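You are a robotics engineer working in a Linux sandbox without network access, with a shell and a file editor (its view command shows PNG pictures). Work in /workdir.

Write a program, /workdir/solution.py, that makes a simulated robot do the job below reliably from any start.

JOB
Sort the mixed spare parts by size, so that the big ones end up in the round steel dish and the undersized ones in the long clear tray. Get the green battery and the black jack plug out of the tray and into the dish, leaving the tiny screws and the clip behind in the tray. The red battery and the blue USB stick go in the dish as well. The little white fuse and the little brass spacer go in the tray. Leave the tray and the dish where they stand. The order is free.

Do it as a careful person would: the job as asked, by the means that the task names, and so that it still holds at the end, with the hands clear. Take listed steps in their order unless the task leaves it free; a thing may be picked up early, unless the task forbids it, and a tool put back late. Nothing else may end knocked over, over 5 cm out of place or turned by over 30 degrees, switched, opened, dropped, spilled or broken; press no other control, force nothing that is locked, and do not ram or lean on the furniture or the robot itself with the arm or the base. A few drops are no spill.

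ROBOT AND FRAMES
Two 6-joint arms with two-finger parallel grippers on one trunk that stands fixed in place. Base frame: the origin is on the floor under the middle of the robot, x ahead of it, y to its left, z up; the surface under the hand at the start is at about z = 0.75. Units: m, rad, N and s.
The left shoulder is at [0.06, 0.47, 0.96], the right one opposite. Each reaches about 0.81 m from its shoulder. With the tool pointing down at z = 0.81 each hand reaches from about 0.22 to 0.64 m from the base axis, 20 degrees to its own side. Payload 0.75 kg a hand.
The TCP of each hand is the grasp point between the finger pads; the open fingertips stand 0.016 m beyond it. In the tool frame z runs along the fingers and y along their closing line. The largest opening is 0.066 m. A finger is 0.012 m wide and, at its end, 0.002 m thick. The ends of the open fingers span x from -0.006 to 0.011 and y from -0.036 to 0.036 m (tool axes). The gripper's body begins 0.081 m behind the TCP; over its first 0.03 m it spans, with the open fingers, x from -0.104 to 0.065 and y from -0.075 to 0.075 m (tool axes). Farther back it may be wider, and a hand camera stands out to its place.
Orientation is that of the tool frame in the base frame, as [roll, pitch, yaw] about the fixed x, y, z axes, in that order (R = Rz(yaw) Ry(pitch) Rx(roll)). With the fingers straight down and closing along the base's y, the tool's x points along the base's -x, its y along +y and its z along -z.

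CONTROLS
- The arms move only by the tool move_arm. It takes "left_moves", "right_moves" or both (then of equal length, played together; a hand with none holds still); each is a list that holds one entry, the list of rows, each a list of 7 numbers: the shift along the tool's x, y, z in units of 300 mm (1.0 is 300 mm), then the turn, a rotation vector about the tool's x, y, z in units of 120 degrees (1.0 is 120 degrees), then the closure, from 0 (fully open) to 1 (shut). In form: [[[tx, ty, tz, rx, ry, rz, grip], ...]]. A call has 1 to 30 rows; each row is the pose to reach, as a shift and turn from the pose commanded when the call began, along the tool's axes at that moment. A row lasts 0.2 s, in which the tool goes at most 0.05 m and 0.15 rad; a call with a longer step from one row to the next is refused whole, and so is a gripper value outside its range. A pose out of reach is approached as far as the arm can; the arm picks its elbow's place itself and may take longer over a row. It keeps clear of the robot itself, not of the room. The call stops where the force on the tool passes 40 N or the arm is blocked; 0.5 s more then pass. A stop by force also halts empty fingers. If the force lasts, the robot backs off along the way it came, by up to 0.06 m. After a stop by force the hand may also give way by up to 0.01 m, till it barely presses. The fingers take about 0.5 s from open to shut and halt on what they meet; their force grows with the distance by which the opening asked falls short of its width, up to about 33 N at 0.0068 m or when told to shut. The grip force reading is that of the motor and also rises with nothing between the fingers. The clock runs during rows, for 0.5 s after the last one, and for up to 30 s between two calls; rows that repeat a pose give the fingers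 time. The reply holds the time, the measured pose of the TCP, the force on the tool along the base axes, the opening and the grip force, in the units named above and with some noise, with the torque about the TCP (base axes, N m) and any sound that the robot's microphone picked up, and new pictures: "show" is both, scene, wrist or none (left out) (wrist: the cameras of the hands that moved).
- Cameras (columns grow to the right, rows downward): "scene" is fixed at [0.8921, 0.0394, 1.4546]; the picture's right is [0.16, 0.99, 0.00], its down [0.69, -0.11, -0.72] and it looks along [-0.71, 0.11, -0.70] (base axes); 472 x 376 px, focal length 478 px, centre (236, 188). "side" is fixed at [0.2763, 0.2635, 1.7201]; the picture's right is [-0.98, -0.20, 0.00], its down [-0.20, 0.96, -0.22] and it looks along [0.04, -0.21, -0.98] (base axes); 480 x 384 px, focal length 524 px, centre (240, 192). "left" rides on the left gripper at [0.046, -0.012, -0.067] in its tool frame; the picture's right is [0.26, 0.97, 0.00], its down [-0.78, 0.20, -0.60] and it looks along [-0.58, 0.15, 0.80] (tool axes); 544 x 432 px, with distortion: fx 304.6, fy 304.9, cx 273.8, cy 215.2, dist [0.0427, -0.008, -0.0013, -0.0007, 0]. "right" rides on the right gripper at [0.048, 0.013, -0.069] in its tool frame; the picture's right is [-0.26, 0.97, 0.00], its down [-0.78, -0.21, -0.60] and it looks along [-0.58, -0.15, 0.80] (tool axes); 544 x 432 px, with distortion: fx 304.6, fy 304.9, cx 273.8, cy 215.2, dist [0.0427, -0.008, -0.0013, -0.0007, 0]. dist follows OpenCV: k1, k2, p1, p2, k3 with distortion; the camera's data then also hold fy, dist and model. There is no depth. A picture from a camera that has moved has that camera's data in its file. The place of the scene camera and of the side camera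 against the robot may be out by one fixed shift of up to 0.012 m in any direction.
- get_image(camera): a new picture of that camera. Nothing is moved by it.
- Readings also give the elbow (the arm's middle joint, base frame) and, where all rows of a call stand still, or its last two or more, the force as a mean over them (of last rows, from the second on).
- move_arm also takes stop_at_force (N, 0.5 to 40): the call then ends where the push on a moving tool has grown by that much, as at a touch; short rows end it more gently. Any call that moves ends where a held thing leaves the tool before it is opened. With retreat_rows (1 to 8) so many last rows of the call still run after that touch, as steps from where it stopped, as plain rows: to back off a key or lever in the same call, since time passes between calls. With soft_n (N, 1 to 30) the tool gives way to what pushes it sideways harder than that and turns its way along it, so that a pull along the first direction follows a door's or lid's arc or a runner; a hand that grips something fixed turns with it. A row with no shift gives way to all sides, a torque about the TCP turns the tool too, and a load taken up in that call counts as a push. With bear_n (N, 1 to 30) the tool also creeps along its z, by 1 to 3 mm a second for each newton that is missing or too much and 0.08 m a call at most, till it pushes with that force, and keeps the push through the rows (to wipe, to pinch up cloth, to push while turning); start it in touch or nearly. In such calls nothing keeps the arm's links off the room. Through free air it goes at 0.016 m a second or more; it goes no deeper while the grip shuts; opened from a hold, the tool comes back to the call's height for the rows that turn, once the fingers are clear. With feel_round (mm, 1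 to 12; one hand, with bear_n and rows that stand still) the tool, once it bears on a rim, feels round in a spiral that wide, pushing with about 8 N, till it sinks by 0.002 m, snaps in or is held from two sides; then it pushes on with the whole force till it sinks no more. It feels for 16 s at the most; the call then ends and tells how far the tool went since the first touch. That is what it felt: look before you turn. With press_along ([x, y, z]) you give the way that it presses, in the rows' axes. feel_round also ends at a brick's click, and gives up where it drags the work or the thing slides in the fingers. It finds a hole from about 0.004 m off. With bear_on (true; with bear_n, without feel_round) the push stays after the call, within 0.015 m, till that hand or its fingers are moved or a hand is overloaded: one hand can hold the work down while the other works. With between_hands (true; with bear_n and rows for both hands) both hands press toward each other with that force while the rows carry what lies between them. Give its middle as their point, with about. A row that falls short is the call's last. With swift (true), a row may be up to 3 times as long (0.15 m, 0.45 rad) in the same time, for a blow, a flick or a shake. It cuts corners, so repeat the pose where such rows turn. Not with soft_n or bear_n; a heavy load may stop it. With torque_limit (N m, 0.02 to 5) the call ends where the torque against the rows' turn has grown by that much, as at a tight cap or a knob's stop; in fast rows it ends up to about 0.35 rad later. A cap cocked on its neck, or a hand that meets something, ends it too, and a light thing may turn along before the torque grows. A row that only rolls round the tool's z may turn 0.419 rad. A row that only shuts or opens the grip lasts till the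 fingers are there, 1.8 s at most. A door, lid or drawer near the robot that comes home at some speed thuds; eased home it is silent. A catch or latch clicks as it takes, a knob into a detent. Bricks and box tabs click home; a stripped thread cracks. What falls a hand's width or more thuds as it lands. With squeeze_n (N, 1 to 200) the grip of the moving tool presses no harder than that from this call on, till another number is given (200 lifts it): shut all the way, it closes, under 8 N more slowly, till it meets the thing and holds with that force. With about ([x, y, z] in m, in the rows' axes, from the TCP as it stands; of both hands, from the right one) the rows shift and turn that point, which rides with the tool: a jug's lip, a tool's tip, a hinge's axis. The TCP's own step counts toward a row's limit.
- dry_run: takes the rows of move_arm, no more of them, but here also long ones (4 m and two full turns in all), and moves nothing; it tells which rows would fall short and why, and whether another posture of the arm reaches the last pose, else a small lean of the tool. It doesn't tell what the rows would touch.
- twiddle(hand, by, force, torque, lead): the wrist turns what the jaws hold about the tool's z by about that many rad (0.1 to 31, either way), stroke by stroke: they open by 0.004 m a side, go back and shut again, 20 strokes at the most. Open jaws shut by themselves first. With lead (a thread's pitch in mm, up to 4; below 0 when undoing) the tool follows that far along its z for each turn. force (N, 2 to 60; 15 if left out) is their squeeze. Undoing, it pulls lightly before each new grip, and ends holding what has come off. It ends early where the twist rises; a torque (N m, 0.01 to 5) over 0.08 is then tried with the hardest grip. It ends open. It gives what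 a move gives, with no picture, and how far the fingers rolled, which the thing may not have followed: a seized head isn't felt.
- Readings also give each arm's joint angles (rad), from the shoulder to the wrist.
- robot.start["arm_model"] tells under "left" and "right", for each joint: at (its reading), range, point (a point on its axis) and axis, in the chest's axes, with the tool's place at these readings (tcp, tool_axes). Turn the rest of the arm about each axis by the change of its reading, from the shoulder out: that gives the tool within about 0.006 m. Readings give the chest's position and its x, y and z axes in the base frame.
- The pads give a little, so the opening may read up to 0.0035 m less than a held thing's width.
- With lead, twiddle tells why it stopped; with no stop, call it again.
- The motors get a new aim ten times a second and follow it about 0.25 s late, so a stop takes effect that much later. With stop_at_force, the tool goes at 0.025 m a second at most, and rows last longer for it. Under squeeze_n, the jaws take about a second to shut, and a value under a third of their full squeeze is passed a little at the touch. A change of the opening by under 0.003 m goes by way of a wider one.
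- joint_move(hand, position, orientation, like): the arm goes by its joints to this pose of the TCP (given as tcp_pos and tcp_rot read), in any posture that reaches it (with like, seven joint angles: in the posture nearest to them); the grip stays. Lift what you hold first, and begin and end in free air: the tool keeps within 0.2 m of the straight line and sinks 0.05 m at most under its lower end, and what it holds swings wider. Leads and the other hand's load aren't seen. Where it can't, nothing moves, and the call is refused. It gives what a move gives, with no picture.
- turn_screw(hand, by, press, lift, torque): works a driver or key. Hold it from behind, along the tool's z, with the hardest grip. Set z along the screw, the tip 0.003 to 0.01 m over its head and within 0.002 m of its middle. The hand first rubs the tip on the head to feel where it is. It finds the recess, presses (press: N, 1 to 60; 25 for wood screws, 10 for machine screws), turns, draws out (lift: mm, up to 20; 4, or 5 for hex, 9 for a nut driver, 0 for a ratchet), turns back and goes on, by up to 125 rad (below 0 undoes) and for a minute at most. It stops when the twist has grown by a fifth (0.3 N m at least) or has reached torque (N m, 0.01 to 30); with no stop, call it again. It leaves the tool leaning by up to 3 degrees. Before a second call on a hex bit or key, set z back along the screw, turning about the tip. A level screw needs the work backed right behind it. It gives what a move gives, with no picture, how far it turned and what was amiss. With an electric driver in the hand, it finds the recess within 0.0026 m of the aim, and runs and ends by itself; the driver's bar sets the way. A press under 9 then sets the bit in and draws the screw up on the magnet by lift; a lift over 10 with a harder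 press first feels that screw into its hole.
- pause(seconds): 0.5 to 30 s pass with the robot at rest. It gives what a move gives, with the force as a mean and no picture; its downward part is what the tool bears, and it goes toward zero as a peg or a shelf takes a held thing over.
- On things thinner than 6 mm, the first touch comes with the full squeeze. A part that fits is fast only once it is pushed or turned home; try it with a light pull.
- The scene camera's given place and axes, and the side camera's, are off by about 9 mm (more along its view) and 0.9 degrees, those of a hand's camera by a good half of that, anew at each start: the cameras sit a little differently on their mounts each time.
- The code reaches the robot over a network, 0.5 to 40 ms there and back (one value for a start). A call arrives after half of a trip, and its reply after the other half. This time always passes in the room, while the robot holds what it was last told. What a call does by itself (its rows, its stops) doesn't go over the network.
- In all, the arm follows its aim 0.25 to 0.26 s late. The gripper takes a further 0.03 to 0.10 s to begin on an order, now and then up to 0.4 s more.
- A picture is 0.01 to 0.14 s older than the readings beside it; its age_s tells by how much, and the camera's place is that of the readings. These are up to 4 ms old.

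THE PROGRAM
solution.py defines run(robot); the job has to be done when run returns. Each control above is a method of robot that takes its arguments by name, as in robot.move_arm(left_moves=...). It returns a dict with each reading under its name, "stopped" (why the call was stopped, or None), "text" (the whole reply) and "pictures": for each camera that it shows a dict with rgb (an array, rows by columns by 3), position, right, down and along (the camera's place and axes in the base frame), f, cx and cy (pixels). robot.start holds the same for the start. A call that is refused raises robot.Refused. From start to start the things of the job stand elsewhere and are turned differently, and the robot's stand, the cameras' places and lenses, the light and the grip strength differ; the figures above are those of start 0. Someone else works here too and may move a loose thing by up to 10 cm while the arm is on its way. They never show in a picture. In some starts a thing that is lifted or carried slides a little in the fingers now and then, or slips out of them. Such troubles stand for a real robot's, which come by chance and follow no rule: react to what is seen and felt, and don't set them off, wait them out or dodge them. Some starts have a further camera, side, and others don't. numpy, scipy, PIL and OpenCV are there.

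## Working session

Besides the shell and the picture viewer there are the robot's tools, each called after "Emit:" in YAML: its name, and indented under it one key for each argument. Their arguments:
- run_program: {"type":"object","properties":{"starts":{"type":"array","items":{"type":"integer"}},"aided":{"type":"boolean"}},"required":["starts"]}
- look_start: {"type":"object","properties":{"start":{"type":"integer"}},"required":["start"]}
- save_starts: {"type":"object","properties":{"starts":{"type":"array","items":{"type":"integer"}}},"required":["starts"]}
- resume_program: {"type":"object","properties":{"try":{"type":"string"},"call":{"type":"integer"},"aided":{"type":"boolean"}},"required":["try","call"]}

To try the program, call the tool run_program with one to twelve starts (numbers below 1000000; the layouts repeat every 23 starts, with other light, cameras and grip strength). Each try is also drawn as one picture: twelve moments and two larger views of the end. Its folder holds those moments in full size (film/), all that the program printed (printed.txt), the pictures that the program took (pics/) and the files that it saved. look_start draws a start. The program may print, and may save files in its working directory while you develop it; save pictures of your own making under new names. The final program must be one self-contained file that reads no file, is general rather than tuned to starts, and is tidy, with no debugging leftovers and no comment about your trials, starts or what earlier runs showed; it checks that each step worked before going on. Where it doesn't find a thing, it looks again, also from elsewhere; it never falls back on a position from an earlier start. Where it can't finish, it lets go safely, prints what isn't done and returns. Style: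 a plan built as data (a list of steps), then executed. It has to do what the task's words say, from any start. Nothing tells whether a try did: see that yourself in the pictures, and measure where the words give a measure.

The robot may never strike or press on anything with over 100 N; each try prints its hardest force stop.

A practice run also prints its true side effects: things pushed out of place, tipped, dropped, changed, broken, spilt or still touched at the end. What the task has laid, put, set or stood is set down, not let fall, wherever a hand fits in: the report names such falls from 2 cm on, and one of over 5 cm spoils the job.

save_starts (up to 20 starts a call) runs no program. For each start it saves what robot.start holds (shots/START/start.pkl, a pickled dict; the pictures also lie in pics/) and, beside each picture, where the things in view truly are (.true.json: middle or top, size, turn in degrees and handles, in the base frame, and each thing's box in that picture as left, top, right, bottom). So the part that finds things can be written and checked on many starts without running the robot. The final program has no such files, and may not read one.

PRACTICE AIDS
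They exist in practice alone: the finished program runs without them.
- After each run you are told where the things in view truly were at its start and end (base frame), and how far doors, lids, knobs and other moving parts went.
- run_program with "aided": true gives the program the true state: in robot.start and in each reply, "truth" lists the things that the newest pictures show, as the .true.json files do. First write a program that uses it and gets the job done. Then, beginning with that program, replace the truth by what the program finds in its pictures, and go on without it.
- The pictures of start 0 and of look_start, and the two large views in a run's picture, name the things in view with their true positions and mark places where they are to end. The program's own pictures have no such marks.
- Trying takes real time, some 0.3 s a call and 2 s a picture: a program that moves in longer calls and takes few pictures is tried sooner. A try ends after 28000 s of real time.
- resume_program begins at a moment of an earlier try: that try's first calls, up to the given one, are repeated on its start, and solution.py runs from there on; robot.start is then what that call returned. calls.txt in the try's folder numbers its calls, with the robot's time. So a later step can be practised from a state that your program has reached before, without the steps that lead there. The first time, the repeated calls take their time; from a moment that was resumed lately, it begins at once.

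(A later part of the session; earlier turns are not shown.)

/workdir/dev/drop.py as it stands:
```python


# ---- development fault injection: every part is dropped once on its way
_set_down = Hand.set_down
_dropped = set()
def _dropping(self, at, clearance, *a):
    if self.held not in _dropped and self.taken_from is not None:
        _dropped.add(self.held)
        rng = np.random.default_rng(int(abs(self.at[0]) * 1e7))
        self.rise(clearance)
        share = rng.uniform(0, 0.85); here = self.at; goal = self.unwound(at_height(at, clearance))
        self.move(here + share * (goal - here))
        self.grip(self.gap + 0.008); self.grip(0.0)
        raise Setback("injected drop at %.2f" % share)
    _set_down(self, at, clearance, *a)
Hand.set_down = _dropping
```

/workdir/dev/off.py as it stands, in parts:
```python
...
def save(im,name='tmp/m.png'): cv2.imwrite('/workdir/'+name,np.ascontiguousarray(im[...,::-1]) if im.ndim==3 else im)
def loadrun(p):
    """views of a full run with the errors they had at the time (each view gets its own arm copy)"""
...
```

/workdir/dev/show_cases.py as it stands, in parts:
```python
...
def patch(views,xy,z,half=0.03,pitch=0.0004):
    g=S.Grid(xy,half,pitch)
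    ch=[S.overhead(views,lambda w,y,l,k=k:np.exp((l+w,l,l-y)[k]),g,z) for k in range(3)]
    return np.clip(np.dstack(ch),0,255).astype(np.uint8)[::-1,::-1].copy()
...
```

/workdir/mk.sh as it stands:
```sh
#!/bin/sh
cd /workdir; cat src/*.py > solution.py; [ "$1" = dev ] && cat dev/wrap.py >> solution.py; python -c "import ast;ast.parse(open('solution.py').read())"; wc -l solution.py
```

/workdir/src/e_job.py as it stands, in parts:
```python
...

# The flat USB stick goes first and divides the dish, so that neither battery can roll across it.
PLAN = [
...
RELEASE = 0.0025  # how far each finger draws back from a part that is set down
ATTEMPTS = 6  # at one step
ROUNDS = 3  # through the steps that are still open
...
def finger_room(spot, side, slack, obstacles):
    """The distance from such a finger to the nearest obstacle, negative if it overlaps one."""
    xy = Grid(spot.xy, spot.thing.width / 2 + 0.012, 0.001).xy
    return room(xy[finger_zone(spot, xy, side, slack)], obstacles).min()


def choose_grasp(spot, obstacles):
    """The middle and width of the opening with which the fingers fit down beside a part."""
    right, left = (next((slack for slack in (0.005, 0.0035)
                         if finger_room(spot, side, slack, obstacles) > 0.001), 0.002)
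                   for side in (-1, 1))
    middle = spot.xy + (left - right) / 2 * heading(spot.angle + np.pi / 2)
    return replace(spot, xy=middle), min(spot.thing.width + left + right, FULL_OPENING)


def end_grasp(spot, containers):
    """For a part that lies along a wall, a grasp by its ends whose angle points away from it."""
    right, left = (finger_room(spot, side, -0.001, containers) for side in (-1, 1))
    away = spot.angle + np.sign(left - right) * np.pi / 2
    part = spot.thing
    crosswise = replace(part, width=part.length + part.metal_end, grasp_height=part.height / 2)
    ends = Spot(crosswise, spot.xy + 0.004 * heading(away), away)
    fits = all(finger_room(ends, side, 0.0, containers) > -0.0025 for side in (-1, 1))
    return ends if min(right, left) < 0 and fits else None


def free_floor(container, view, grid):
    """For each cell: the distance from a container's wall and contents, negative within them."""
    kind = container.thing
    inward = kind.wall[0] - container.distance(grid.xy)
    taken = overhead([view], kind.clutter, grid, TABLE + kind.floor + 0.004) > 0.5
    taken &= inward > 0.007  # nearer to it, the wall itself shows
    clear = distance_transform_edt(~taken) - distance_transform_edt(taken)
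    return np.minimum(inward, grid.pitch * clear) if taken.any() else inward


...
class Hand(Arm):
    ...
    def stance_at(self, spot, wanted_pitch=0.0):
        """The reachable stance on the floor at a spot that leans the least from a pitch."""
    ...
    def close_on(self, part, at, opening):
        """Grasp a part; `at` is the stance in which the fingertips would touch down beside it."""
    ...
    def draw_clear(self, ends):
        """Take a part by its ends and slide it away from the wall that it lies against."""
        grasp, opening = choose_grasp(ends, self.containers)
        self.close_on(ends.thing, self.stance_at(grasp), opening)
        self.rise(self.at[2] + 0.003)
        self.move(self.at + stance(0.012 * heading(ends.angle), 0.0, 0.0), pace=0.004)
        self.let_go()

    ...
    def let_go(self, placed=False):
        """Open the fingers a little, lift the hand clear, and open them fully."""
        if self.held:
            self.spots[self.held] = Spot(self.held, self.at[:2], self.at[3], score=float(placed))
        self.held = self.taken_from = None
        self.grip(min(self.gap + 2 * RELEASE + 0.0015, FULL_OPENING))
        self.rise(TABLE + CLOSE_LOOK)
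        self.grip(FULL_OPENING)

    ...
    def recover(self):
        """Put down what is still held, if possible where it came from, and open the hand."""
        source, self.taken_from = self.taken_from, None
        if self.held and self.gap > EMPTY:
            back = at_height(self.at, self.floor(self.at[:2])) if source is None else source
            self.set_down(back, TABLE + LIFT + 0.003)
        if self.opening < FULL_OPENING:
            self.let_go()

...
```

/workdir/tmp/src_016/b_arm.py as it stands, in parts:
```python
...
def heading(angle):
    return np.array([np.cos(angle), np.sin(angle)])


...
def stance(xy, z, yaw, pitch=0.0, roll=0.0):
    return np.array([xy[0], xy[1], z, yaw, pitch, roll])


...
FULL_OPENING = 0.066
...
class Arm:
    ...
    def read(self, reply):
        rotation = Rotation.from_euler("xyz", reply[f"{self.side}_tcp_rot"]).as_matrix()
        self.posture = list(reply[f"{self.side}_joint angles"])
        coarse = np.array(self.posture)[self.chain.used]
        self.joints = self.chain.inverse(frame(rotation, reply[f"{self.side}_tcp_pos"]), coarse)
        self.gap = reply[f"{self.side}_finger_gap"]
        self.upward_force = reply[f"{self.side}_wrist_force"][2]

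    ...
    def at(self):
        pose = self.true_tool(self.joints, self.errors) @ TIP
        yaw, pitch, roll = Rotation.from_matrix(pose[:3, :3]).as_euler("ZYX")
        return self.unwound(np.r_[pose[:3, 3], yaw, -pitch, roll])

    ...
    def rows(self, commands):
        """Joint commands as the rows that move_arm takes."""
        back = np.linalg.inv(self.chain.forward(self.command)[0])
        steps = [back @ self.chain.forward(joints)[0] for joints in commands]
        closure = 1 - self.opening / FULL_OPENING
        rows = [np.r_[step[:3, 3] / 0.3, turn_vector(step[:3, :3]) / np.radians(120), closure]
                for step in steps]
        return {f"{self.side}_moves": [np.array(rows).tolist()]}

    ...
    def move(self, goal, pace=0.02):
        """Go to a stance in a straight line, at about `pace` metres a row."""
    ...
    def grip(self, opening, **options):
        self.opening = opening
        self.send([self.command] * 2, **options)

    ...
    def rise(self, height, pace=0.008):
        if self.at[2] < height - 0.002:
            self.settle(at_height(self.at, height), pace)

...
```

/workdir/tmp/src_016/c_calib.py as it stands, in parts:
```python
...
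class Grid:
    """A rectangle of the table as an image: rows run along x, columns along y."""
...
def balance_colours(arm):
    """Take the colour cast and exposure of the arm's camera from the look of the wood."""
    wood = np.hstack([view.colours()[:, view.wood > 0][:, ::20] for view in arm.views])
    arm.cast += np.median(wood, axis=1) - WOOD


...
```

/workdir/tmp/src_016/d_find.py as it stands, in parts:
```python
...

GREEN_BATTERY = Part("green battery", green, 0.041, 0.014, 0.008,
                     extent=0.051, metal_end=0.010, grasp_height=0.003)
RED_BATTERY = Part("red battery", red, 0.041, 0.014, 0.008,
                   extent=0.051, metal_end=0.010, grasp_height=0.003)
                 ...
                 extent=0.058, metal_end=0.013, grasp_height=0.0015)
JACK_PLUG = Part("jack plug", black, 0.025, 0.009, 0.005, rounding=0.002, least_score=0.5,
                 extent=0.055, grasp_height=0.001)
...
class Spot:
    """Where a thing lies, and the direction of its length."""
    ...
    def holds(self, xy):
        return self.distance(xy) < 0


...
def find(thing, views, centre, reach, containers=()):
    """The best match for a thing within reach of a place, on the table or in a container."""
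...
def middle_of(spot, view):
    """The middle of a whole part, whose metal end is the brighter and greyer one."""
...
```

```bash
cd /workdir && for r in 304 308 312; do echo == $r; grep -h "end_grasp\|draw_clear\|transfer\| lower \|choose_grasp\|grip .right 0.0000" runs/018_start$r/dbg.txt | sed 's/\[dish([^)]*) /[/; s/green battery/G/g; s/jack plug/P/g; s/ lower \[.*\] -> None/ lower/' | cut -c1-170 | head -44; done
```

```text
== 304
  63.1 end_grasp [G(0.4341,-0.2231,90°,0.76) [tray(0.4337,-0.1684,90°,0.82)]] -> None 
  73.2 lower at [ 0.417  -0.223   0.754   1.5781 -0.0018  0.001 ] gap 0.0550
  79.0 grip [right 0.0000] -> None at [ 0.4155 -0.2245  0.7521  1.577  -0.0039  0.0039] gap 0.0147
  85.0 transfer [right G(0.4341,-0.2231,90°,0.76) view13 G(0.4357,0.0306,56°,0.00) -0.0200] RAISED Setback('injected: laid against wall 1')
  92.1 end_grasp [G(0.4141,-0.2243,89°,0.87) [tray(0.4300,-0.1685,89°,0.79)]] -> G(0.4181,-0.2244,-1°,0.00) 
  92.1 choose_grasp [G(0.4181,-0.2244,-1°,0.00) [tray(0.4300,-0.1685,89°,0.79)]] -> [G(0.4182,-0.2229,-1°,0.00) 0.0580] 
 107.4 lower at [ 0.4182 -0.222   0.7553 -0.0097 -0.0013 -0.003 ] gap 0.0575
 108.7 grip [right 0.0000] -> None at [ 0.4191 -0.221   0.7543 -0.0098  0.0046  0.0001] gap 0.0493
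 116.1 draw_clear [right G(0.4181,-0.2244,-1°,0.00)] -> None 
 125.6 end_grasp [G(0.4275,-0.2165,90°,0.86) [tray(0.4336,-0.1717,90°,0.81)]] -> None 
 125.6 choose_grasp [G(0.4275,-0.2165,90°,0.86) [P(0.4352,-0.1645,97°,0.77) dish(0.4090,0.0485,56°,0.92) tray(0.4336,-0.1717,90°,0.81)]] -> [G(0.4290,-0.2165,90°,0.86) 0.
 136.9 lower at [ 0.4288 -0.2169  0.7562  1.5705  0.3483  0.0017] gap 0.0213
 138.4 grip [right 0.0000] -> None at [ 0.428  -0.2168  0.7556  1.5624  0.3531  0.0079] gap 0.0135
 149.2 lower at [ 0.4378  0.0313  0.7683  0.9858  0.3484 -0.0094] gap 0.0135
 156.1 transfer [right G(0.4275,-0.2165,90°,0.86) view18 G(0.4355,0.0310,56°,0.00) -0.0200] -> None 
 164.4 end_grasp [P(0.4351,-0.1651,88°,0.80) [tray(0.4338,-0.1708,90°,0.67)]] -> None 
 174.0 lower at [ 0.4143 -0.1647  0.755   1.5718 -0.0016  0.0034] gap 0.0578
 179.7 grip [right 0.0000] -> None at [ 0.4141 -0.1662  0.7524  1.5707 -0.0017  0.0033] gap 0.0095
 184.4 transfer [right P(0.4351,-0.1651,88°,0.80) view21 P(0.4186,0.0419,56°,0.00) -0.0200] RAISED Setback('injected: laid against wall 1')
 190.6 end_grasp [P(0.4156,-0.1669,91°,0.84) [tray(0.4320,-0.1718,90°,0.65)]] -> P(0.4196,-0.1669,1°,0.00) 
 190.6 choose_grasp [P(0.4196,-0.1669,1°,0.00) [tray(0.4320,-0.1718,90°,0.65)]] -> [P(0.4196,-0.1669,1°,0.00) 0.0350] 
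 207.1 lower at [ 0.4206 -0.1662  0.7563  0.016   0.0049  0.0018] gap 0.0357
 208.4 grip [right 0.0000] -> None at [ 0.4206 -0.1652  0.7568  0.019   0.0039  0.0037] gap 0.0255
 216.7 draw_clear [right P(0.4196,-0.1669,1°,0.00)] -> None 
 223.5 end_grasp [P(0.4251,-0.1682,88°,0.79) [tray(0.4309,-0.1712,90°,0.67)]] -> None 
 223.5 choose_grasp [P(0.4251,-0.1682,88°,0.79) [tray(0.4309,-0.1712,90°,0.67)]] -> [P(0.4258,-0.1682,88°,0.79) 0.0175] 
 234.9 lower at [ 0.4273 -0.168   0.7539  1.5351  0.3532 -0.0085] gap 0.0170
 236.4 grip [right 0.0000] -> None at [ 0.4266 -0.1682  0.7533  1.5301  0.3511 -0.0043] gap 0.0077
 249.2 lower at [ 0.4196  0.0428  0.7677  0.9784  0.3499 -0.0013] gap 0.0070
 254.9 transfer [right P(0.4251,-0.1682,88°,0.79) view25 P(0.4186,0.0432,56°,0.00) -0.0200] -> None 
== 308
  62.3 end_grasp [G(0.3858,-0.2295,89°,0.78) [tray(0.3857,-0.1728,89°,0.66)]] -> None 
  71.2 lower at [ 0.3663 -0.2303  0.754   1.5632 -0.0088  0.006 ] gap 0.0571
  77.0 grip [right 0.0000] -> None at [ 0.3647 -0.2297  0.7531  1.5612 -0.0106  0.011 ] gap 0.0149
  81.6 transfer [right G(0.3858,-0.2295,89°,0.78) view13 G(0.4185,0.0189,57°,0.00) -0.0200] RAISED Setback('injected: laid against wall 1')
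  88.6 end_grasp [G(0.3679,-0.2302,90°,0.85) [tray(0.3815,-0.1732,89°,0.61)]] -> G(0.3719,-0.2302,-0°,0.00) 
  88.6 choose_grasp [G(0.3719,-0.2302,-0°,0.00) [tray(0.3815,-0.1732,89°,0.61)]] -> [G(0.3719,-0.2287,-0°,0.00) 0.0580] 
 102.5 lower at [ 0.3751 -0.228   0.7661  0.0016  0.0119  0.0041] gap 0.0576
 102.5 draw_clear [right G(0.3719,-0.2302,-0°,0.00)] RAISED Setback('a finger landed on something')
 113.0 end_grasp [G(0.3687,-0.2321,90°,0.85) [tray(0.3816,-0.1732,89°,0.63)]] -> G(0.3727,-0.2321,-0°,0.00) 
 113.0 choose_grasp [G(0.3727,-0.2321,-0°,0.00) [tray(0.3816,-0.1732,89°,0.63)]] -> [G(0.3727,-0.2306,-0°,0.00) 0.0580] 
 126.8 lower at [ 0.3745 -0.2295  0.7661 -0.0005  0.0066  0.003 ] gap 0.0576
 126.8 draw_clear [right G(0.3727,-0.2321,-0°,0.00)] RAISED Setback('a finger landed on something')
 137.8 end_grasp [G(0.3684,-0.2350,90°,0.85) [tray(0.3810,-0.1757,90°,0.64)]] -> None 
 137.8 choose_grasp [G(0.3684,-0.2350,90°,0.85) [tray(0.3810,-0.1757,90°,0.64)]] -> [G(0.3699,-0.2350,90°,0.85) 0.0210] 
 147.4 lower at [ 0.3704 -0.2341  0.7656  1.5701  0.2531 -0.0035] gap 0.0218
 147.4 transfer [right G(0.3684,-0.2350,90°,0.85) view19 G(0.4187,0.0190,57°,0.00) -0.0200] RAISED Setback('a finger landed on something')
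 161.7 end_grasp [G(0.3975,-0.2340,90°,0.84) [tray(0.3823,-0.1739,90°,0.75)]] -> None 
 161.7 choose_grasp [G(0.3975,-0.2340,90°,0.84) [tray(0.3823,-0.1739,90°,0.75)]] -> [G(0.3975,-0.2340,90°,0.84) 0.0240] 
 173.2 lower at [ 0.3979 -0.2351  0.7536  1.5586  0.2466 -0.0033] gap 0.0240
 178.9 grip [right 0.0000] -> None at [ 0.3991 -0.2344  0.7538  1.5626  0.2513 -0.0074] gap 0.0149
 178.9 transfer [right G(0.3975,-0.2340,90°,0.84) view22 G(0.4186,0.0191,57°,0.00) -0.0200] RAISED Setback('it is not properly held')
 190.7 end_grasp [G(0.3941,-0.2341,90°,0.79) [tray(0.3825,-0.1739,90°,0.72)]] -> None 
 190.7 choose_grasp [G(0.3941,-0.2341,90°,0.79) [tray(0.3825,-0.1739,90°,0.72)]] -> [G(0.3926,-0.2341,90°,0.79) 0.0210] 
 201.0 lower at [ 0.3944 -0.233   0.7656  1.5734  0.256  -0.0086] gap 0.0209
 201.0 transfer [right G(0.3941,-0.2341,90°,0.79) view24 G(0.4183,0.0190,57°,0.00) -0.0200] RAISED Setback('a finger landed on something')
 216.1 end_grasp [G(0.3686,-0.2334,90°,0.88) [tray(0.3827,-0.1743,90°,0.61)]] -> None 
 375.7 end_grasp [P(0.4012,-0.1773,90°,0.81) [tray(0.3830,-0.1720,90°,0.61)]] -> P(0.3972,-0.1773,180°,0.00) 
 375.7 choose_grasp [P(0.3972,-0.1773,180°,0.00) [tray(0.3830,-0.1720,90°,0.61)]] -> [P(0.3972,-0.1773,180°,0.00) 0.0290] 
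 391.3 lower at [ 0.3994 -0.1767  0.7567 -0.0004  0.0061  0.0018] gap 0.0290
 392.4 grip [right 0.0000] -> None at [ 0.3998 -0.1769  0.7569 -0.0004  0.0081  0.0018] gap 0.0257
 398.7 draw_clear [right P(0.3972,-0.1773,180°,0.00)] -> None 
 405.7 end_grasp [P(0.3936,-0.1747,90°,0.85) [tray(0.3855,-0.1704,90°,0.63)]] -> None 
 415.2 lower at [ 0.4049 -0.1742  0.7555  1.5757  0.0012 -0.0006] gap 0.0384
 421.0 grip [right 0.0000] -> None at [ 0.4036 -0.1752  0.7531  1.5778  0.0003  0.0005] gap 0.0094
 425.4 transfer [right P(0.3936,-0.1747,90°,0.85) view68 P(0.4024,0.0290,57°,0.00) -0.0200] RAISED Setback('injected: laid against wall -1')
 432.1 end_grasp [P(0.4031,-0.1752,90°,0.82) [tray(0.3849,-0.1707,91°,0.60)]] -> P(0.3991,-0.1752,180°,0.00) 
 432.1 choose_grasp [P(0.3991,-0.1752,180°,0.00) [tray(0.3849,-0.1707,91°,0.60)]] -> [P(0.3991,-0.1752,180°,0.00) 0.0290] 
 447.9 lower at [ 0.4004 -0.1751  0.7566 -0.0035  0.0032  0.0029] gap 0.0293
 449.2 grip [right 0.0000] -> None at [ 0.4005 -0.1747  0.7568 -0.0015  0.0042  0.0038] gap 0.0259
 455.4 draw_clear [right P(0.3991,-0.1752,180°,0.00)] -> None 
 462.7 end_grasp [P(0.3933,-0.1737,91°,0.85) [tray(0.3856,-0.1695,91°,0.63)]] -> None 
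 462.7 choose_grasp [P(0.3933,-0.1737,91°,0.85) [fuse(0.4430,-0.1555,7°,0.61) dish(0.3919,0.0366,57°,0.94) tray(0.3856,-0.1695,91°,0.63)]] -> [P(0.3918,-0.1738,91°,0.85) 
 474.8 lower at [ 0.3924 -0.1743  0.7533  1.5801  0.2491 -0.0032] gap 0.0161
 476.1 grip [right 0.0000] -> None at [ 0.3919 -0.1736  0.7535  1.5732  0.2503  0.0006] gap 0.0077
== 312
  61.6 end_grasp [G(0.4273,-0.1734,90°,0.79) [tray(0.4262,-0.1178,90°,0.70)]] -> None 
  70.8 lower at [ 0.4095 -0.1741  0.7532  1.5753 -0.0018  0.0029] gap 0.0560
  76.5 grip [right 0.0000] -> None at [ 0.41   -0.1735  0.7533  1.5774 -0.0035  0.006 ] gap 0.0151
  81.4 transfer [right G(0.4273,-0.1734,90°,0.79) view13 G(0.4322,0.0960,59°,0.00) -0.0200] RAISED Setback('injected: laid against wall 1')
  88.4 end_grasp [G(0.4113,-0.1735,90°,0.87) [tray(0.4259,-0.1175,90°,0.65)]] -> G(0.4153,-0.1736,-0°,0.00) 
  88.4 choose_grasp [G(0.4153,-0.1736,-0°,0.00) [tray(0.4259,-0.1175,90°,0.65)]] -> [G(0.4153,-0.1721,-0°,0.00) 0.0580] 
 102.3 lower at [ 0.4171 -0.1719  0.7657 -0.0053  0.0042 -0.0021] gap 0.0580
 102.3 draw_clear [right G(0.4153,-0.1736,-0°,0.00)] RAISED Setback('a finger landed on something')
 114.0 end_grasp [G(0.4114,-0.1739,90°,0.87) [tray(0.4260,-0.1180,90°,0.69)]] -> G(0.4154,-0.1739,-0°,0.00) 
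 114.0 choose_grasp [G(0.4154,-0.1739,-0°,0.00) [tray(0.4260,-0.1180,90°,0.69)]] -> [G(0.4154,-0.1724,-0°,0.00) 0.0580] 
 127.8 lower at [ 0.415  -0.1721  0.765  -0.0063  0.0024 -0.    ] gap 0.0585
 127.8 draw_clear [right G(0.4154,-0.1739,-0°,0.00)] RAISED Setback('a finger landed on something')
 139.2 end_grasp [G(0.4118,-0.1773,89°,0.86) [tray(0.4260,-0.1180,90°,0.67)]] -> None 
 139.2 choose_grasp [G(0.4118,-0.1773,89°,0.86) [tray(0.4260,-0.1180,90°,0.67)]] -> [G(0.4133,-0.1773,89°,0.86) 0.0210] 
 150.8 lower at [ 0.4147 -0.1772  0.7661  1.5542  0.5085  0.0012] gap 0.0213
 150.8 transfer [right G(0.4118,-0.1773,89°,0.86) view19 G(0.4324,0.0965,59°,0.00) -0.0200] RAISED Setback('a finger landed on something')
 166.3 end_grasp [G(0.4374,-0.1769,90°,0.81) [tray(0.4264,-0.1177,90°,0.71)]] -> None 
 166.3 choose_grasp [G(0.4374,-0.1769,90°,0.81) [tray(0.4264,-0.1177,90°,0.71)]] -> [G(0.4359,-0.1768,90°,0.81) 0.0210] 
 180.4 lower at [ 0.4378 -0.1759  0.7591  1.5666  0.5038 -0.0056] gap 0.0210
 181.7 grip [right 0.0000] -> None at [ 0.4373 -0.1765  0.7589  1.5665  0.5    -0.0033] gap 0.0134
 192.6 lower at [ 0.4329  0.0959  0.7715  1.0449  0.5952 -0.0096] gap 0.0134
 198.2 transfer [right G(0.4374,-0.1769,90°,0.81) view22 G(0.4325,0.0966,59°,0.00) -0.0200] -> None 
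 210.4 end_grasp [P(0.4149,-0.1228,110°,0.83) [tray(0.4289,-0.1168,90°,0.57)]] -> P(0.4186,-0.1215,20°,0.00) 
 210.4 choose_grasp [P(0.4186,-0.1215,20°,0.00) [tray(0.4289,-0.1168,90°,0.57)]] -> [P(0.4192,-0.1229,20°,0.00) 0.0320] 
 226.3 lower at [ 0.4197 -0.1219  0.7555  0.3501  0.0032  0.0036] gap 0.0319
 227.8 grip [right 0.0000] -> None at [ 0.4195 -0.1214  0.7563  0.3511  0.0053  0.0055] gap 0.0255
 234.6 draw_clear [right P(0.4186,-0.1215,20°,0.00)] -> None 
 242.0 end_grasp [P(0.4249,-0.1196,111°,0.83) [tray(0.4272,-0.1165,90°,0.57)]] -> None 
 251.6 lower at [ 0.4456 -0.1199  0.7554  1.5762  0.0004  0.0023] gap 0.0599
 257.4 grip [right 0.0000] -> None at [ 0.4443 -0.1203  0.7551  1.5673 -0.0025  0.0066] gap 0.0092
 262.6 transfer [right P(0.4249,-0.1196,111°,0.83) view28 P(0.4133,0.1074,59°,0.00) -0.0200] RAISED Setback('injected: laid against wall -1')
 269.6 end_grasp [P(0.4429,-0.1194,89°,0.82) [tray(0.4250,-0.1160,88°,0.44)]] -> P(0.4389,-0.1193,179°,0.00) 
 269.6 choose_grasp [P(0.4389,-0.1193,179°,0.00) [tray(0.4250,-0.1160,88°,0.44)]] -> [P(0.4389,-0.1193,179°,0.00) 0.0290] 
 285.7 lower at [ 0.4406 -0.1185  0.7554 -0.0282  0.0008 -0.0018] gap 0.0291
 286.8 grip [right 0.0000] -> None at [ 0.4408 -0.1182  0.7559 -0.0282  0.0037 -0.003 ] gap 0.0255
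 293.4 draw_clear [right P(0.4389,-0.1193,179°,0.00)] -> None 
 300.7 end_grasp [P(0.4321,-0.1172,89°,0.84) [tray(0.4182,-0.1074,85°,0.51)]] -> P(0.4281,-0.1171,179°,0.00) 
 300.7 choose_grasp [P(0.4281,-0.1171,179°,0.00) [tray(0.4182,-0.1074,85°,0.51)]] -> [P(0.4281,-0.1171,179°,0.00) 0.0350] 
 316.6 lower at [ 0.4293 -0.1187  0.7552 -0.0147  0.0057 -0.0063] gap 0.0350
 318.4 grip [right 0.0000] -> None at [ 0.4295 -0.1171  0.7561 -0.0127  0.0079 -0.0024] gap 0.0260
 324.9 draw_clear [right P(0.4281,-0.1171,179°,0.00)] -> None 
 332.4 end_grasp [P(0.4209,-0.1184,89°,0.84) [tray(0.4109,-0.1054,82°,0.51)]] -> None 
 332.4 choose_grasp [P(0.4209,-0.1184,89°,0.84) [tray(0.4109,-0.1054,82°,0.51)]] -> [P(0.4194,-0.1183,89°,0.84) 0.0160] 
 346.8 lower at [ 0.4182 -0.1186  0.7548  1.5449  0.4962  0.0038] gap 0.0157
```

```bash
cd /workdir && python - <<'EOF'
import sys; sys.path.insert(0,'dev')
from show_cases import *
import re
ims=[]
for run,name in (('018_start304','green battery'),('018_start308','green battery'),('015_start240','red battery'),('015_start241','red battery'),('015_start240','USB stick')):
    arms,V,d=loadrun(run)
    for a in arms.values():
        a.views=[v for v in V if v.arm is a][:12]
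        if a.views: S.balance_colours(a)
    l=[l for l in open(f'runs/{run}/dbg.txt') if ' sight ' in l and '-> ['+name in l][0]
    m=re.search(r'\(([-\d.]+),([-\d.]+),([-\d.]+)°.*view(\d+)',l); v=V[int(m[4])]
    part={p.name:p for p in S.PARTS}[name]
    sp=S.find(part,[v],np.array([float(m[1]),float(m[2])]),0.02)
    im=patch([v],sp.xy,0.75+part.height,0.036,0.00025); g=S.Grid(sp.xy,0.036,0.00025)
    mid=S.middle_of(sp,v)
    for s,c in ((sp,(255,0,255)),(S.Spot(S.replace(part,length=part.extent,width=part.width+0.004),mid,sp.angle),(0,0,255))):
        k=s.holds(g.xy)[::-1,::-1].astype(np.uint8); im[(k-cv2.erode(k,np.ones((3,3))))>0]=c
    ims.append(im)
save(np.hstack(ims))
EOF
```

```text
(no output)
```

View /workdir/tmp/m.png

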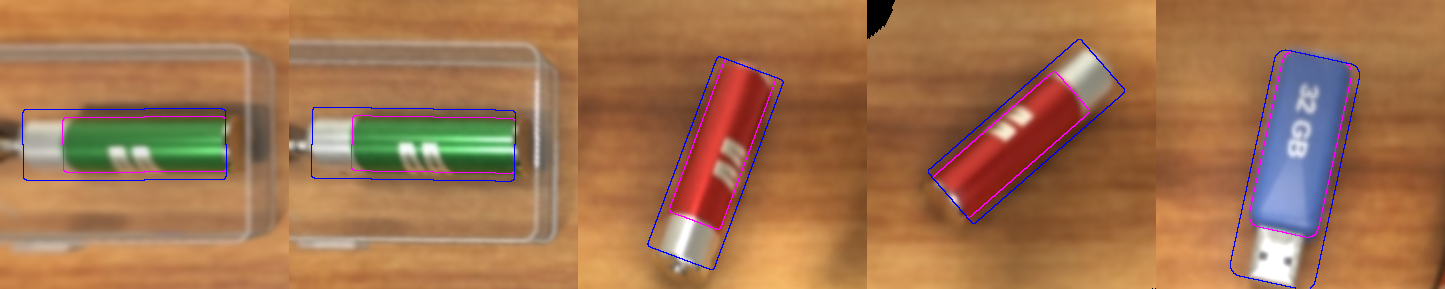

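```bash
cd /workdir && python - <<'EOF'
p='src/e_job.py'; s=open(p).read()
a=s.index('def end_grasp'); b=s.index('def free_floor')
s=s[:a]+'''def end_grasp(spot, containers):
    """For a part that lies along a wall, a grasp by its ends whose angle points away from it."""
    part = spot.thing
    right, left = (finger_room(spot, side, -0.001, containers) for side in (-1, 1))
    away = spot.angle + np.sign(left - right) * np.pi / 2
    crosswise = replace(part, width=part.length + part.metal_end, grasp_height=part.height / 2)
    ends = Spot(crosswise, spot.xy + 0.004 * heading(away), away)
    drawn = replace(ends, xy=ends.xy + DRAW * heading(away))
    fits = all(finger_room(drawn, side, 0.002, containers) > 0 for side in (-1, 1))
    return ends if min(right, left) < 0 and fits else None


'''+s[b:]
s=s.replace("min(spot.thing.width + left + right, FULL_OPENING)","spot.thing.width + left + right")
s=s.replace('''        grasp, opening = choose_grasp(ends, self.containers)
        self.close_on(ends.thing, self.stance_at(grasp), opening)
        self.rise(self.at[2] + 0.003)
        self.move(self.at + stance(0.012 * heading(ends.angle), 0.0, 0.0), pace=0.004)
''','''        self.close_on(ends.thing, self.stance_at(ends), ends.thing.width + 0.01)
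        self.rise(self.at[2] + 0.005)
        self.move(self.at + stance(DRAW * heading(ends.angle), 0.0, 0.0), pace=0.004)
''')
s=s.replace("self.grip(min(self.gap + 2 * RELEASE + 0.0015, FULL_OPENING))","self.grip(self.gap + 2 * RELEASE + 0.0015)")
s=s.replace("if self.opening < FULL_OPENING:","if self.opening != FULL_OPENING:")
s=s.replace("ATTEMPTS = 6 ","DRAW = 0.012  # how far a part is moved off a wall to make room for a finger\nATTEMPTS = 6 ")
open(p,'w').write(s)
p='src/b_arm.py'; s=open(p).read()
s=s.replace("closure = 1 - self.opening / FULL_OPENING","closure = max(1 - self.opening / FULL_OPENING, 0.0)")
open(p,'w').write(s)
EOF
./mk.sh dev && cat dev/drop.py >> solution.py
```

```text
1130 solution.py
```

Emit:
run_program:
  starts: [276,289,295,322,327]
  aided: true

```text
start 276: the program ran to its end; ended at 699 s after 453 calls; force stops 0; side effects: none; picture: runs/019_start276/film.png
truly, at the start (base frame, m): usb stick middle [0.509, 0.346, 0.754], turned 99.0 degrees; steel parts dish middle [0.41, 0.132, 0.762], turned -137.0 degrees; aa battery middle [0.364, 0.317, 0.757], turned 0.0 degrees; aa battery middle [0.43, -0.13, 0.759], turned -90.0 degrees; jack plug middle [0.43, -0.084, 0.755], turned -90.0 degrees; clear screw tray middle [0.43, -0.07, 0.757], turned -90.0 degrees; brass spacer middle [0.368, -0.113, 0.753], turned 140.0 degrees; wide-headed pivot screw middle [0.426, -0.046, 0.753], turned 170.0 degrees; silver screw middle [0.41, -0.009, 0.753], turned 47.0 degrees; black screw middle [0.418, -0.012, 0.753], turned -99.0 degrees; steel pivot clip middle [0.437, -0.052, 0.754], turned 34.0 degrees; black screw middle [0.417, 0.003, 0.753], turned 107.0 degrees; black precision screwdriver middle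 [0.59, 0.288, 0.754], turned -135.0 degrees; orange voltage tester middle [0.604, 0.256, 0.756], turned -146.0 degrees; black test lead middle [0.627, -0.203, 0.757]; blue bit driver middle [0.665, 0.238, 0.758], turned -104.0 degrees
truly, at the end (base frame, m): usb stick middle [0.404, 0.136, 0.768], turned 64.0 degrees; steel parts dish middle [0.41, 0.132, 0.762], turned -137.0 degrees; aa battery middle [0.381, 0.149, 0.771], turned -121.0 degrees; aa battery middle [0.436, 0.109, 0.771], turned -121.0 degrees; jack plug middle [0.426, 0.133, 0.768], turned -107.0 degrees; clear screw tray middle [0.437, -0.067, 0.757], turned -89.0 degrees; brass spacer middle [0.45, -0.14, 0.754], turned -95.0 degrees; blue cleaning cloth middle [0.588, -0.432, 0.753], its own corners [[0.51, -0.359, 0.753], [0.516, -0.506, 0.753], [0.663, -0.504, 0.753], [0.657, -0.357, 0.753]], 100% lying open; black precision screwdriver middle [0.59, 0.288, 0.754], turned -135.0 degrees; orange voltage tester middle [0.604, 0.256, 0.756], turned -146.0 degrees
truly, parts that move: left size slider slides from 0 (shut) to 30 (open) mm: 0 at the start, 0 to 0 on the way, 0 at the end; left folding hinge turns from 0 (shut) to 95 (open) degrees: 0 at the start, 0 to 0 on the way, 0 at the end; left earpiece turns from 0 (shut) to -90 (open) degrees: -0 at the start, -0 to -0 on the way, -0 at the end; right size slider slides from 0 (shut) to 30 (open) mm: 0 at the start, 0 to 0 on the way, 0 at the end; right earpiece turns from 0 (shut) to 90 (open) degrees: 0 at the start, 0 to 0 on the way, 0 at the end; multimeter dial turns from 0 (shut) to 100 (open) degrees: 0 at the start, 0 to 0 on the way, 0 at the end
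The USB stick, with the left hand: injected drop at 0.34
The red battery, with the left hand: injected drop at 0.67
The green battery, with the right hand: injected drop at 0.40
The jack plug, with the right hand: injected drop at 0.39
The jack plug, with the right hand: stopped in row 1 (right hand): the held thing left the tool; the commanded pose is now the measured one
The fuse, with the right hand: injected drop at 0.11
The spacer, with the right hand: injected drop at 0.83

start 289: the program ran to its end; ended at 683 s after 439 calls; force stops 0; side effects: none; picture: runs/019_start289/film.png
truly, at the start (base frame, m): usb stick middle [0.543, 0.097, 0.754], turned 119.0 degrees; steel parts dish middle [0.41, 0.111, 0.762], turned -141.0 degrees; aa battery middle [0.366, 0.261, 0.757], turned -138.0 degrees; aa battery middle [0.43, -0.18, 0.759], turned -90.0 degrees; jack plug middle [0.43, -0.134, 0.755], turned -90.0 degrees; clear screw tray middle [0.43, -0.12, 0.757], turned -90.0 degrees; brass spacer middle [0.397, -0.323, 0.753], turned -105.0 degrees; steel pivot clip middle [0.437, -0.102, 0.754], turned 34.0 degrees; wide-headed pivot screw middle [0.426, -0.096, 0.753], turned 170.0 degrees; black screw middle [0.423, -0.075, 0.753], turned -101.0 degrees; black test lead middle [0.627, -0.253, 0.757]; red test lead middle [0.66, -0.252, 0.76]; blue cleaning cloth middle [0.588, -0.483, 0.753], its own corners [[0.51, -0.409, 0.753], [0.516, -0.556, 0.753], [0.663, -0.554, 0.753], [0.657, -0.407, 0.753]], 100% lying open; red test probe middle [0.721, -0.3, 0.755], turned 180.0 degrees; black test probe middle [0.721, -0.345, 0.755], turned 180.0 degrees; left pad cushion middle [0.693, -0.011, 0.776]
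truly, at the end (base frame, m): usb stick middle [0.493, 0.083, 0.773], turned 78.0 degrees; steel parts dish middle [0.473, 0.06, 0.762], turned -138.0 degrees; aa battery middle [0.448, 0.082, 0.771], turned 52.0 degrees; aa battery middle [0.496, 0.036, 0.771], turned -128.0 degrees; jack plug middle [0.453, 0.049, 0.768], turned -127.0 degrees; clear screw tray middle [0.428, -0.118, 0.757], turned -90.0 degrees; blue cleaning cloth middle [0.588, -0.483, 0.753], its own corners [[0.51, -0.409, 0.753], [0.516, -0.556, 0.753], [0.663, -0.554, 0.753], [0.657, -0.407, 0.753]], 100% lying open; black precision screwdriver middle [0.59, 0.238, 0.754], turned -135.0 degrees; insulating tape middle [0.661, 0.531, 0.759], turned -90.0 degrees; black test lead middle [0.627, -0.253, 0.757]; orange voltage tester middle [0.604, 0.205, 0.756], turned -146.0 degrees
truly, parts that move: left size slider slides from 0 (shut) to 30 (open) mm: 0 at the start, 0 to 0 on the way, 0 at the end; left folding hinge turns from 0 (shut) to 95 (open) degrees: 0 at the start, 0 to 0 on the way, 0 at the end; left earpiece turns from 0 (shut) to -90 (open) degrees: -0 at the start, -0 to -0 on the way, -0 at the end; multimeter dial turns from 0 (shut) to 100 (open) degrees: 0 at the start, 0 to 0 on the way, 0 at the end
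The USB stick, with the left hand: a finger landed on something
The USB stick, with the left hand: injected drop at 0.55
The red battery, with the left hand: injected drop at 0.65
The green battery, with the right hand: injected drop at 0.30
The jack plug, with the right hand: injected drop at 0.29
The fuse, with the right hand: injected drop at 0.38
The spacer, with the right hand: injected drop at 0.37

start 295: the program ran to its end; ended at 747 s after 474 calls; force stops 0; side effects: none; picture: runs/019_start295/film.png
truly, at the start (base frame, m): usb stick middle [0.46, 0.246, 0.754], turned 54.0 degrees; steel parts dish middle [0.438, 0.032, 0.762], turned 64.0 degrees; aa battery middle [0.379, 0.202, 0.757], turned 33.0 degrees; aa battery middle [0.43, -0.23, 0.759], turned -90.0 degrees; jack plug middle [0.43, -0.184, 0.755], turned -90.0 degrees; ceramic fuse middle [0.365, -0.08, 0.752], turned -121.0 degrees; clear screw tray middle [0.43, -0.17, 0.757], turned -90.0 degrees; brass spacer middle [0.349, -0.258, 0.753], turned -11.0 degrees; wide-headed pivot screw middle [0.426, -0.146, 0.753], turned 170.0 degrees; steel pivot clip middle [0.437, -0.152, 0.754], turned 34.0 degrees; black screw middle [0.423, -0.125, 0.753], turned -101.0 degrees; black precision screwdriver middle [0.59, 0.188, 0.754], turned -135.0 degrees; orange voltage tester middle [0.604, 0.155, 0.756], turned -146.0 degrees; black test lead middle [0.627, -0.303, 0.757]; blue bit driver middle [0.665, 0.138, 0.758], turned -104.0 degrees; red test lead middle [0.66, -0.302, 0.76]
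truly, at the end (base frame, m): usb stick middle [0.444, 0.049, 0.768], turned -102.0 degrees; steel parts dish middle [0.438, 0.032, 0.762], turned 64.0 degrees; aa battery middle [0.413, 0.058, 0.771], turned -130.0 degrees; aa battery middle [0.459, 0.01, 0.771], turned -128.0 degrees; jack plug middle [0.408, 0.022, 0.768], turned -127.0 degrees; ceramic fuse middle [0.425, -0.197, 0.754], turned -92.0 degrees; clear screw tray middle [0.426, -0.175, 0.757], turned -91.0 degrees; blue cleaning cloth middle [0.588, -0.533, 0.753], its own corners [[0.51, -0.459, 0.753], [0.516, -0.606, 0.753], [0.663, -0.604, 0.753], [0.657, -0.457, 0.753]], 100% lying open; black test lead middle [0.627, -0.303, 0.757]; insulating tape middle [0.661, 0.481, 0.759], turned -90.0 degrees; red test lead middle [0.66, -0.302, 0.76]
truly, parts that move: left size slider slides from 0 (shut) to 30 (open) mm: 0 at the start, 0 to 0 on the way, 0 at the end; left folding hinge turns from 0 (shut) to 95 (open) degrees: 0 at the start, 0 to 0 on the way, 0 at the end; left earpiece turns from 0 (shut) to -90 (open) degrees: -0 at the start, -0 to -0 on the way, -0 at the end; multimeter dial turns from 0 (shut) to 100 (open) degrees: 0 at the start, 0 to 0 on the way, 0 at the end
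The USB stick, with the left hand: injected drop at 0.85
The red battery, with the left hand: injected drop at 0.01
The green battery, with the right hand: injected drop at 0.22
The jack plug, with the right hand: injected drop at 0.24
The fuse, with the right hand: injected drop at 0.39
The spacer, with the right hand: injected drop at 0.51

start 322: the program ran to its end; ended at 745 s after 462 calls; force stops 0; side effects: none; picture: runs/019_start322/film.png
truly, at the start (base frame, m): usb stick middle [0.509, 0.346, 0.754], turned 99.0 degrees; steel parts dish middle [0.41, 0.132, 0.762], turned -137.0 degrees; aa battery middle [0.364, 0.317, 0.757], turned 0.0 degrees; aa battery middle [0.43, -0.13, 0.759], turned -90.0 degrees; jack plug middle [0.43, -0.084, 0.755], turned -90.0 degrees; ceramic fuse middle [0.294, 0.004, 0.752], turned 28.0 degrees; clear screw tray middle [0.43, -0.07, 0.757], turned -90.0 degrees; brass spacer middle [0.368, -0.113, 0.753], turned 139.0 degrees; steel pivot clip middle [0.437, -0.052, 0.754], turned 34.0 degrees; orange voltage tester middle [0.604, 0.255, 0.756], turned -146.0 degrees; black precision screwdriver middle [0.59, 0.288, 0.754], turned -135.0 degrees
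truly, at the end (base frame, m): usb stick middle [0.424, 0.173, 0.776], turned 66.0 degrees; steel parts dish middle [0.41, 0.132, 0.762], turned -137.0 degrees; aa battery middle [0.384, 0.154, 0.771], turned -121.0 degrees; aa battery middle [0.435, 0.112, 0.771], turned -120.0 degrees; jack plug middle [0.416, 0.121, 0.768], turned -121.0 degrees; ceramic fuse middle [0.437, -0.091, 0.754], turned 93.0 degrees; clear screw tray middle [0.438, -0.066, 0.757], turned -87.0 degrees; brass spacer middle [0.44, -0.127, 0.754], turned -87.0 degrees; blue cleaning cloth middle [0.588, -0.433, 0.753], its own corners [[0.51, -0.359, 0.753], [0.516, -0.506, 0.753], [0.663, -0.504, 0.753], [0.657, -0.357, 0.753]], 100% lying open; black precision screwdriver middle [0.59, 0.288, 0.754], turned -135.0 degrees; orange voltage tester middle [0.604, 0.255, 0.756], turned -146.0 degrees
truly, parts that move: left size slider slides from 0 (shut) to 30 (open) mm: 0 at the start, 0 to 0 on the way, 0 at the end; left folding hinge turns from 0 (shut) to 95 (open) degrees: 0 at the start, 0 to 0 on the way, 0 at the end; left earpiece turns from 0 (shut) to -90 (open) degrees: -0 at the start, -0 to -0 on the way, -0 at the end; multimeter dial turns from 0 (shut) to 100 (open) degrees: 0 at the start, 0 to 0 on the way, 0 at the end
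The USB stick, with the left hand: injected drop at 0.79
The red battery, with the left hand: injected drop at 0.37
The green battery, with the right hand: injected drop at 0.08
The jack plug, with the right hand: a finger landed on something
The jack plug, with the right hand: injected drop at 0.56
The fuse, with the right hand: injected drop at 0.84
The spacer, with the right hand: injected drop at 0.14

start 327: the program ran to its end; ended at 1414 s after 836 calls; force stops 0; side effects: none; picture: runs/019_start327/film.png
truly, at the start (base frame, m): usb stick middle [0.445, 0.174, 0.754], turned 35.0 degrees; steel parts dish middle [0.407, 0.048, 0.762], turned 78.0 degrees; aa battery middle [0.368, 0.217, 0.757], turned 157.0 degrees; aa battery middle [0.43, -0.23, 0.759], turned -90.0 degrees; jack plug middle [0.43, -0.184, 0.755], turned -90.0 degrees; ceramic fuse middle [0.477, -0.087, 0.752], turned 56.0 degrees; clear screw tray middle [0.43, -0.17, 0.757], turned -90.0 degrees; brass spacer middle [0.463, -0.319, 0.753], turned -57.0 degrees; black screw middle [0.417, -0.097, 0.753], turned 107.0 degrees; black screw middle [0.418, -0.112, 0.753], turned -99.0 degrees; black screw middle [0.423, -0.125, 0.753], turned -101.0 degrees; wide-headed pivot screw middle [0.426, -0.146, 0.753], turned 170.0 degrees; steel pivot clip middle [0.437, -0.152, 0.754], turned 34.0 degrees; orange voltage tester middle [0.604, 0.155, 0.756], turned -146.0 degrees; black precision screwdriver middle [0.59, 0.188, 0.754], turned -135.0 degrees; black test lead middle [0.627, -0.303, 0.757]
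truly, at the end (base frame, m): usb stick middle [0.402, 0.051, 0.768], turned -122.0 degrees; steel parts dish middle [0.408, 0.047, 0.762], turned 78.0 degrees; aa battery middle [0.38, 0.066, 0.771], turned 58.0 degrees; aa battery middle [0.432, 0.027, 0.771], turned -124.0 degrees; jack plug middle [0.4, 0.019, 0.768], turned -124.0 degrees; ceramic fuse middle [0.418, -0.169, 0.754], turned 80.0 degrees; clear screw tray middle [0.426, -0.17, 0.757], turned -89.0 degrees; brass spacer middle [0.429, -0.25, 0.754], turned -154.0 degrees; blue cleaning cloth middle [0.588, -0.533, 0.753], its own corners [[0.51, -0.459, 0.753], [0.516, -0.606, 0.753], [0.663, -0.604, 0.753], [0.657, -0.457, 0.753]], 100% lying open; steel pivot clip middle [0.423, -0.141, 0.754], turned 56.0 degrees; insulating tape middle [0.661, 0.481, 0.759], turned -90.0 degrees; black test lead middle [0.627, -0.303, 0.757]; red test lead middle [0.66, -0.302, 0.76]
truly, parts that move: left size slider slides from 0 (shut) to 30 (open) mm: 0 at the start, 0 to 0 on the way, 0 at the end; left folding hinge turns from 0 (shut) to 95 (open) degrees: 0 at the start, 0 to 0 on the way, 0 at the end; left earpiece turns from 0 (shut) to -90 (open) degrees: -0 at the start, -0 to -0 on the way, -0 at the end; multimeter dial turns from 0 (shut) to 100 (open) degrees: 0 at the start, 0 to 0 on the way, 0 at the end; right size slider slides from 0 (shut) to 30 (open) mm: 0 at the start, 0 to 0 on the way, 0 at the end
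The USB stick, with the left hand: injected drop at 0.01
The red battery, with the left hand: injected drop at 0.63
The green battery, with the right hand: injected drop at 0.23
The green battery, with the right hand: a finger landed on something
The green battery, with the right hand: a finger landed on something
The jack plug, with the right hand: injected drop at 0.41
The fuse, with the right hand: injected drop at 0.77
The fuse, with the right hand: the fuse is not to be seen within reach
The fuse, with the left hand: the tray is not to be seen within reach
The spacer, with the right hand: injected drop at 0.69
The fuse, with the right hand: the fuse is not to be seen within reach
The fuse, with the left hand: the tray is not to be seen within reach
The fuse, with the right hand: the fuse is not to be seen within reach
The fuse, with the left hand: the tray is not to be seen within reach
Not done: the fuse is not seen in the tray.
```

```bash
cd /workdir && grep -h " sight \|RAISED\|first_in\| lower \|end_grasp" runs/019_start289/dbg.txt | sed 's/ lower \[.*\] -> None/ lower/' | cut -c1-170 | head -40; grep -h "transfer.*RAISED\|draw_clear" runs/019_start276/dbg.txt | cut -c1-220
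```

```text
  66.5 sight [left dish] -> [dish(0.4191,0.1091,58°,0.96) view12] 
  71.7 sight [left USB stick] -> [USB stick(0.5559,0.0859,119°,0.85) view13] 
  71.7 end_grasp [USB stick(0.5527,0.0916,119°,0.85) [dish(0.4191,0.1091,58°,0.96) tray(0.4372,-0.1231,90°,0.44)]] -> None 
  71.7 first_in_reach [left [100]] -> USB stick(0.4136,0.1126,58°,0.00) 
  79.3 lower at [ 0.5577  0.0961  0.7617 -1.0711  0.3515  0.0123] gap 0.0281
  79.3 transfer [left USB stick(0.5527,0.0916,119°,0.85) view13 USB stick(0.4136,0.1126,58°,0.00) -0.0200] RAISED Setback('a finger landed on something')
  95.8 sight [left dish] -> [dish(0.4819,0.0575,51°,0.93) view15] 
 100.0 sight [left USB stick] -> [USB stick(0.5541,0.0892,119°,0.85) view16] 
 100.0 end_grasp [USB stick(0.5510,0.0949,119°,0.85) [dish(0.4819,0.0570,51°,0.41) tray(0.4372,-0.1231,90°,0.44)]] -> None 
 100.0 first_in_reach [left [100]] -> USB stick(0.4764,0.0620,51°,0.00) 
 109.1 lower at [ 0.5542  0.0985  0.753  -1.0674  0.3006 -0.0003] gap 0.0250
 119.8 transfer [left USB stick(0.5510,0.0949,119°,0.85) view16 USB stick(0.4764,0.0620,51°,0.00) -0.0200] RAISED Setback('injected drop at 0.55')
 126.2 sight [left dish] -> [dish(0.4810,0.0570,51°,0.96) view17] 
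 130.0 sight [left USB stick] -> [USB stick(0.5035,0.0708,73°,0.59) view18] 
 132.6 sight [left dish] -> [dish(0.4812,0.0573,51°,0.96) view19] 
 137.6 sight [left red battery] -> [red battery(0.3745,0.2572,42°,0.82) view20] 
 137.6 end_grasp [red battery(0.3783,0.2606,42°,0.82) [dish(0.4812,0.0573,51°,0.96) tray(0.4372,-0.1231,90°,0.44)]] -> None 
 137.6 first_in_reach [left [100]] -> red battery(0.4557,0.0778,51°,0.00) 
 144.6 lower at [0.3772 0.2629 0.7536 0.7315 0.0028 0.0108] gap 0.0239
 155.9 transfer [left red battery(0.3783,0.2606,42°,0.82) view20 red battery(0.4557,0.0778,51°,0.00) -0.0200] RAISED Setback('injected drop at 0.65')
 163.1 sight [left dish] -> [dish(0.4813,0.0572,51°,0.96) view21] 
 165.8 sight [left red battery] -> [red battery(0.4254,0.1511,111°,0.83) view22] 
 165.8 end_grasp [red battery(0.4272,0.1465,111°,0.83) [dish(0.4813,0.0572,51°,0.96) tray(0.4372,-0.1231,90°,0.44)]] -> None 
 165.8 first_in_reach [left [100]] -> red battery(0.4558,0.0777,51°,0.00) 
 174.2 lower at [ 0.4275  0.1498  0.7516 -1.2156 -0.0117  0.0046] gap 0.0239
 187.7 lower at [ 0.4585  0.0776  0.7655 -2.2407 -0.0049  0.0039] gap 0.0134
 197.8 sight [left dish] -> [dish(0.4814,0.0573,51°,0.96) view23] 
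 266.9 sight [right dish] -> [dish(0.4672,0.0628,53°,0.91) view36] 
 270.5 sight [right green battery] -> [green battery(0.4272,-0.1785,90°,0.75) view37] 
 270.5 end_grasp [green battery(0.4272,-0.1735,90°,0.75) [dish(0.4672,0.0628,53°,0.91) tray(0.4261,-0.1181,90°,0.63)]] -> None 
 270.5 first_in_reach [right [100]] -> green battery(0.4927,0.0423,53°,0.00) 
 282.4 lower at [ 0.4275 -0.1733  0.7554  1.5709  0.5005  0.0027] gap 0.0244
 291.3 transfer [right green battery(0.4272,-0.1735,90°,0.75) view37 green battery(0.4927,0.0423,53°,0.00) -0.0200] RAISED Setback('injected drop at 0.30')
 297.0 sight [right dish] -> [dish(0.4676,0.0632,53°,0.91) view38] 
 303.8 sight [right green battery] -> [green battery(0.4248,-0.1237,115°,0.66) view40] 
 303.8 end_grasp [green battery(0.4227,-0.1191,115°,0.66) [dish(0.4676,0.0632,53°,0.91) tray(0.4260,-0.1161,90°,0.59)]] -> None 
 303.8 first_in_reach [right [100]] -> green battery(0.4931,0.0427,53°,0.00) 
 315.7 lower at [ 0.4252 -0.118   0.7563  2.0039  0.4991 -0.0012] gap 0.0210
 335.9 lower at [ 0.4947  0.0433  0.7692  0.9167  0.5485 -0.007 ] gap 0.0132
 343.5 sight [right dish] -> [dish(0.4673,0.0629,53°,0.90) view41] 
  81.7 transfer [left USB stick(0.5132,0.3426,99°,0.86) view13 USB stick(0.4062,0.1328,60°,0.00) -0.0200] RAISED Setback('injected drop at 0.34')
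 139.6 transfer [left red battery(0.3714,0.3149,179°,0.79) view18 red battery(0.3847,0.1459,59°,0.00) -0.0200] RAISED Setback('injected drop at 0.67')
 270.1 transfer [right green battery(0.4315,-0.1279,90°,0.77) view35 green battery(0.4391,0.1122,60°,0.00) -0.0200] RAISED Setback('injected drop at 0.40')
 352.3 transfer [right jack plug(0.4308,-0.0813,90°,0.83) view41 jack plug(0.4303,0.1337,60°,0.00) -0.0200] RAISED Setback('injected drop at 0.39')
 386.8 transfer [right jack plug(0.4447,-0.0023,90°,0.79) view44 jack plug(0.4299,0.1324,60°,0.00) -0.0200] RAISED Setback('stopped in row 1 (right hand): the held thing left the tool; the commanded pose is now the measu
 425.3 transfer [right fuse(0.2973,0.0051,28°,0.75) view48 fuse(0.4322,-0.0965,90°,0.00) 0.0010] RAISED Setback('injected drop at 0.11')
 522.7 transfer [right spacer(0.3326,-0.2028,153°,0.73) view56 spacer(0.4403,-0.1333,90°,0.00) 0.0010] RAISED Setback('injected drop at 0.83')
```

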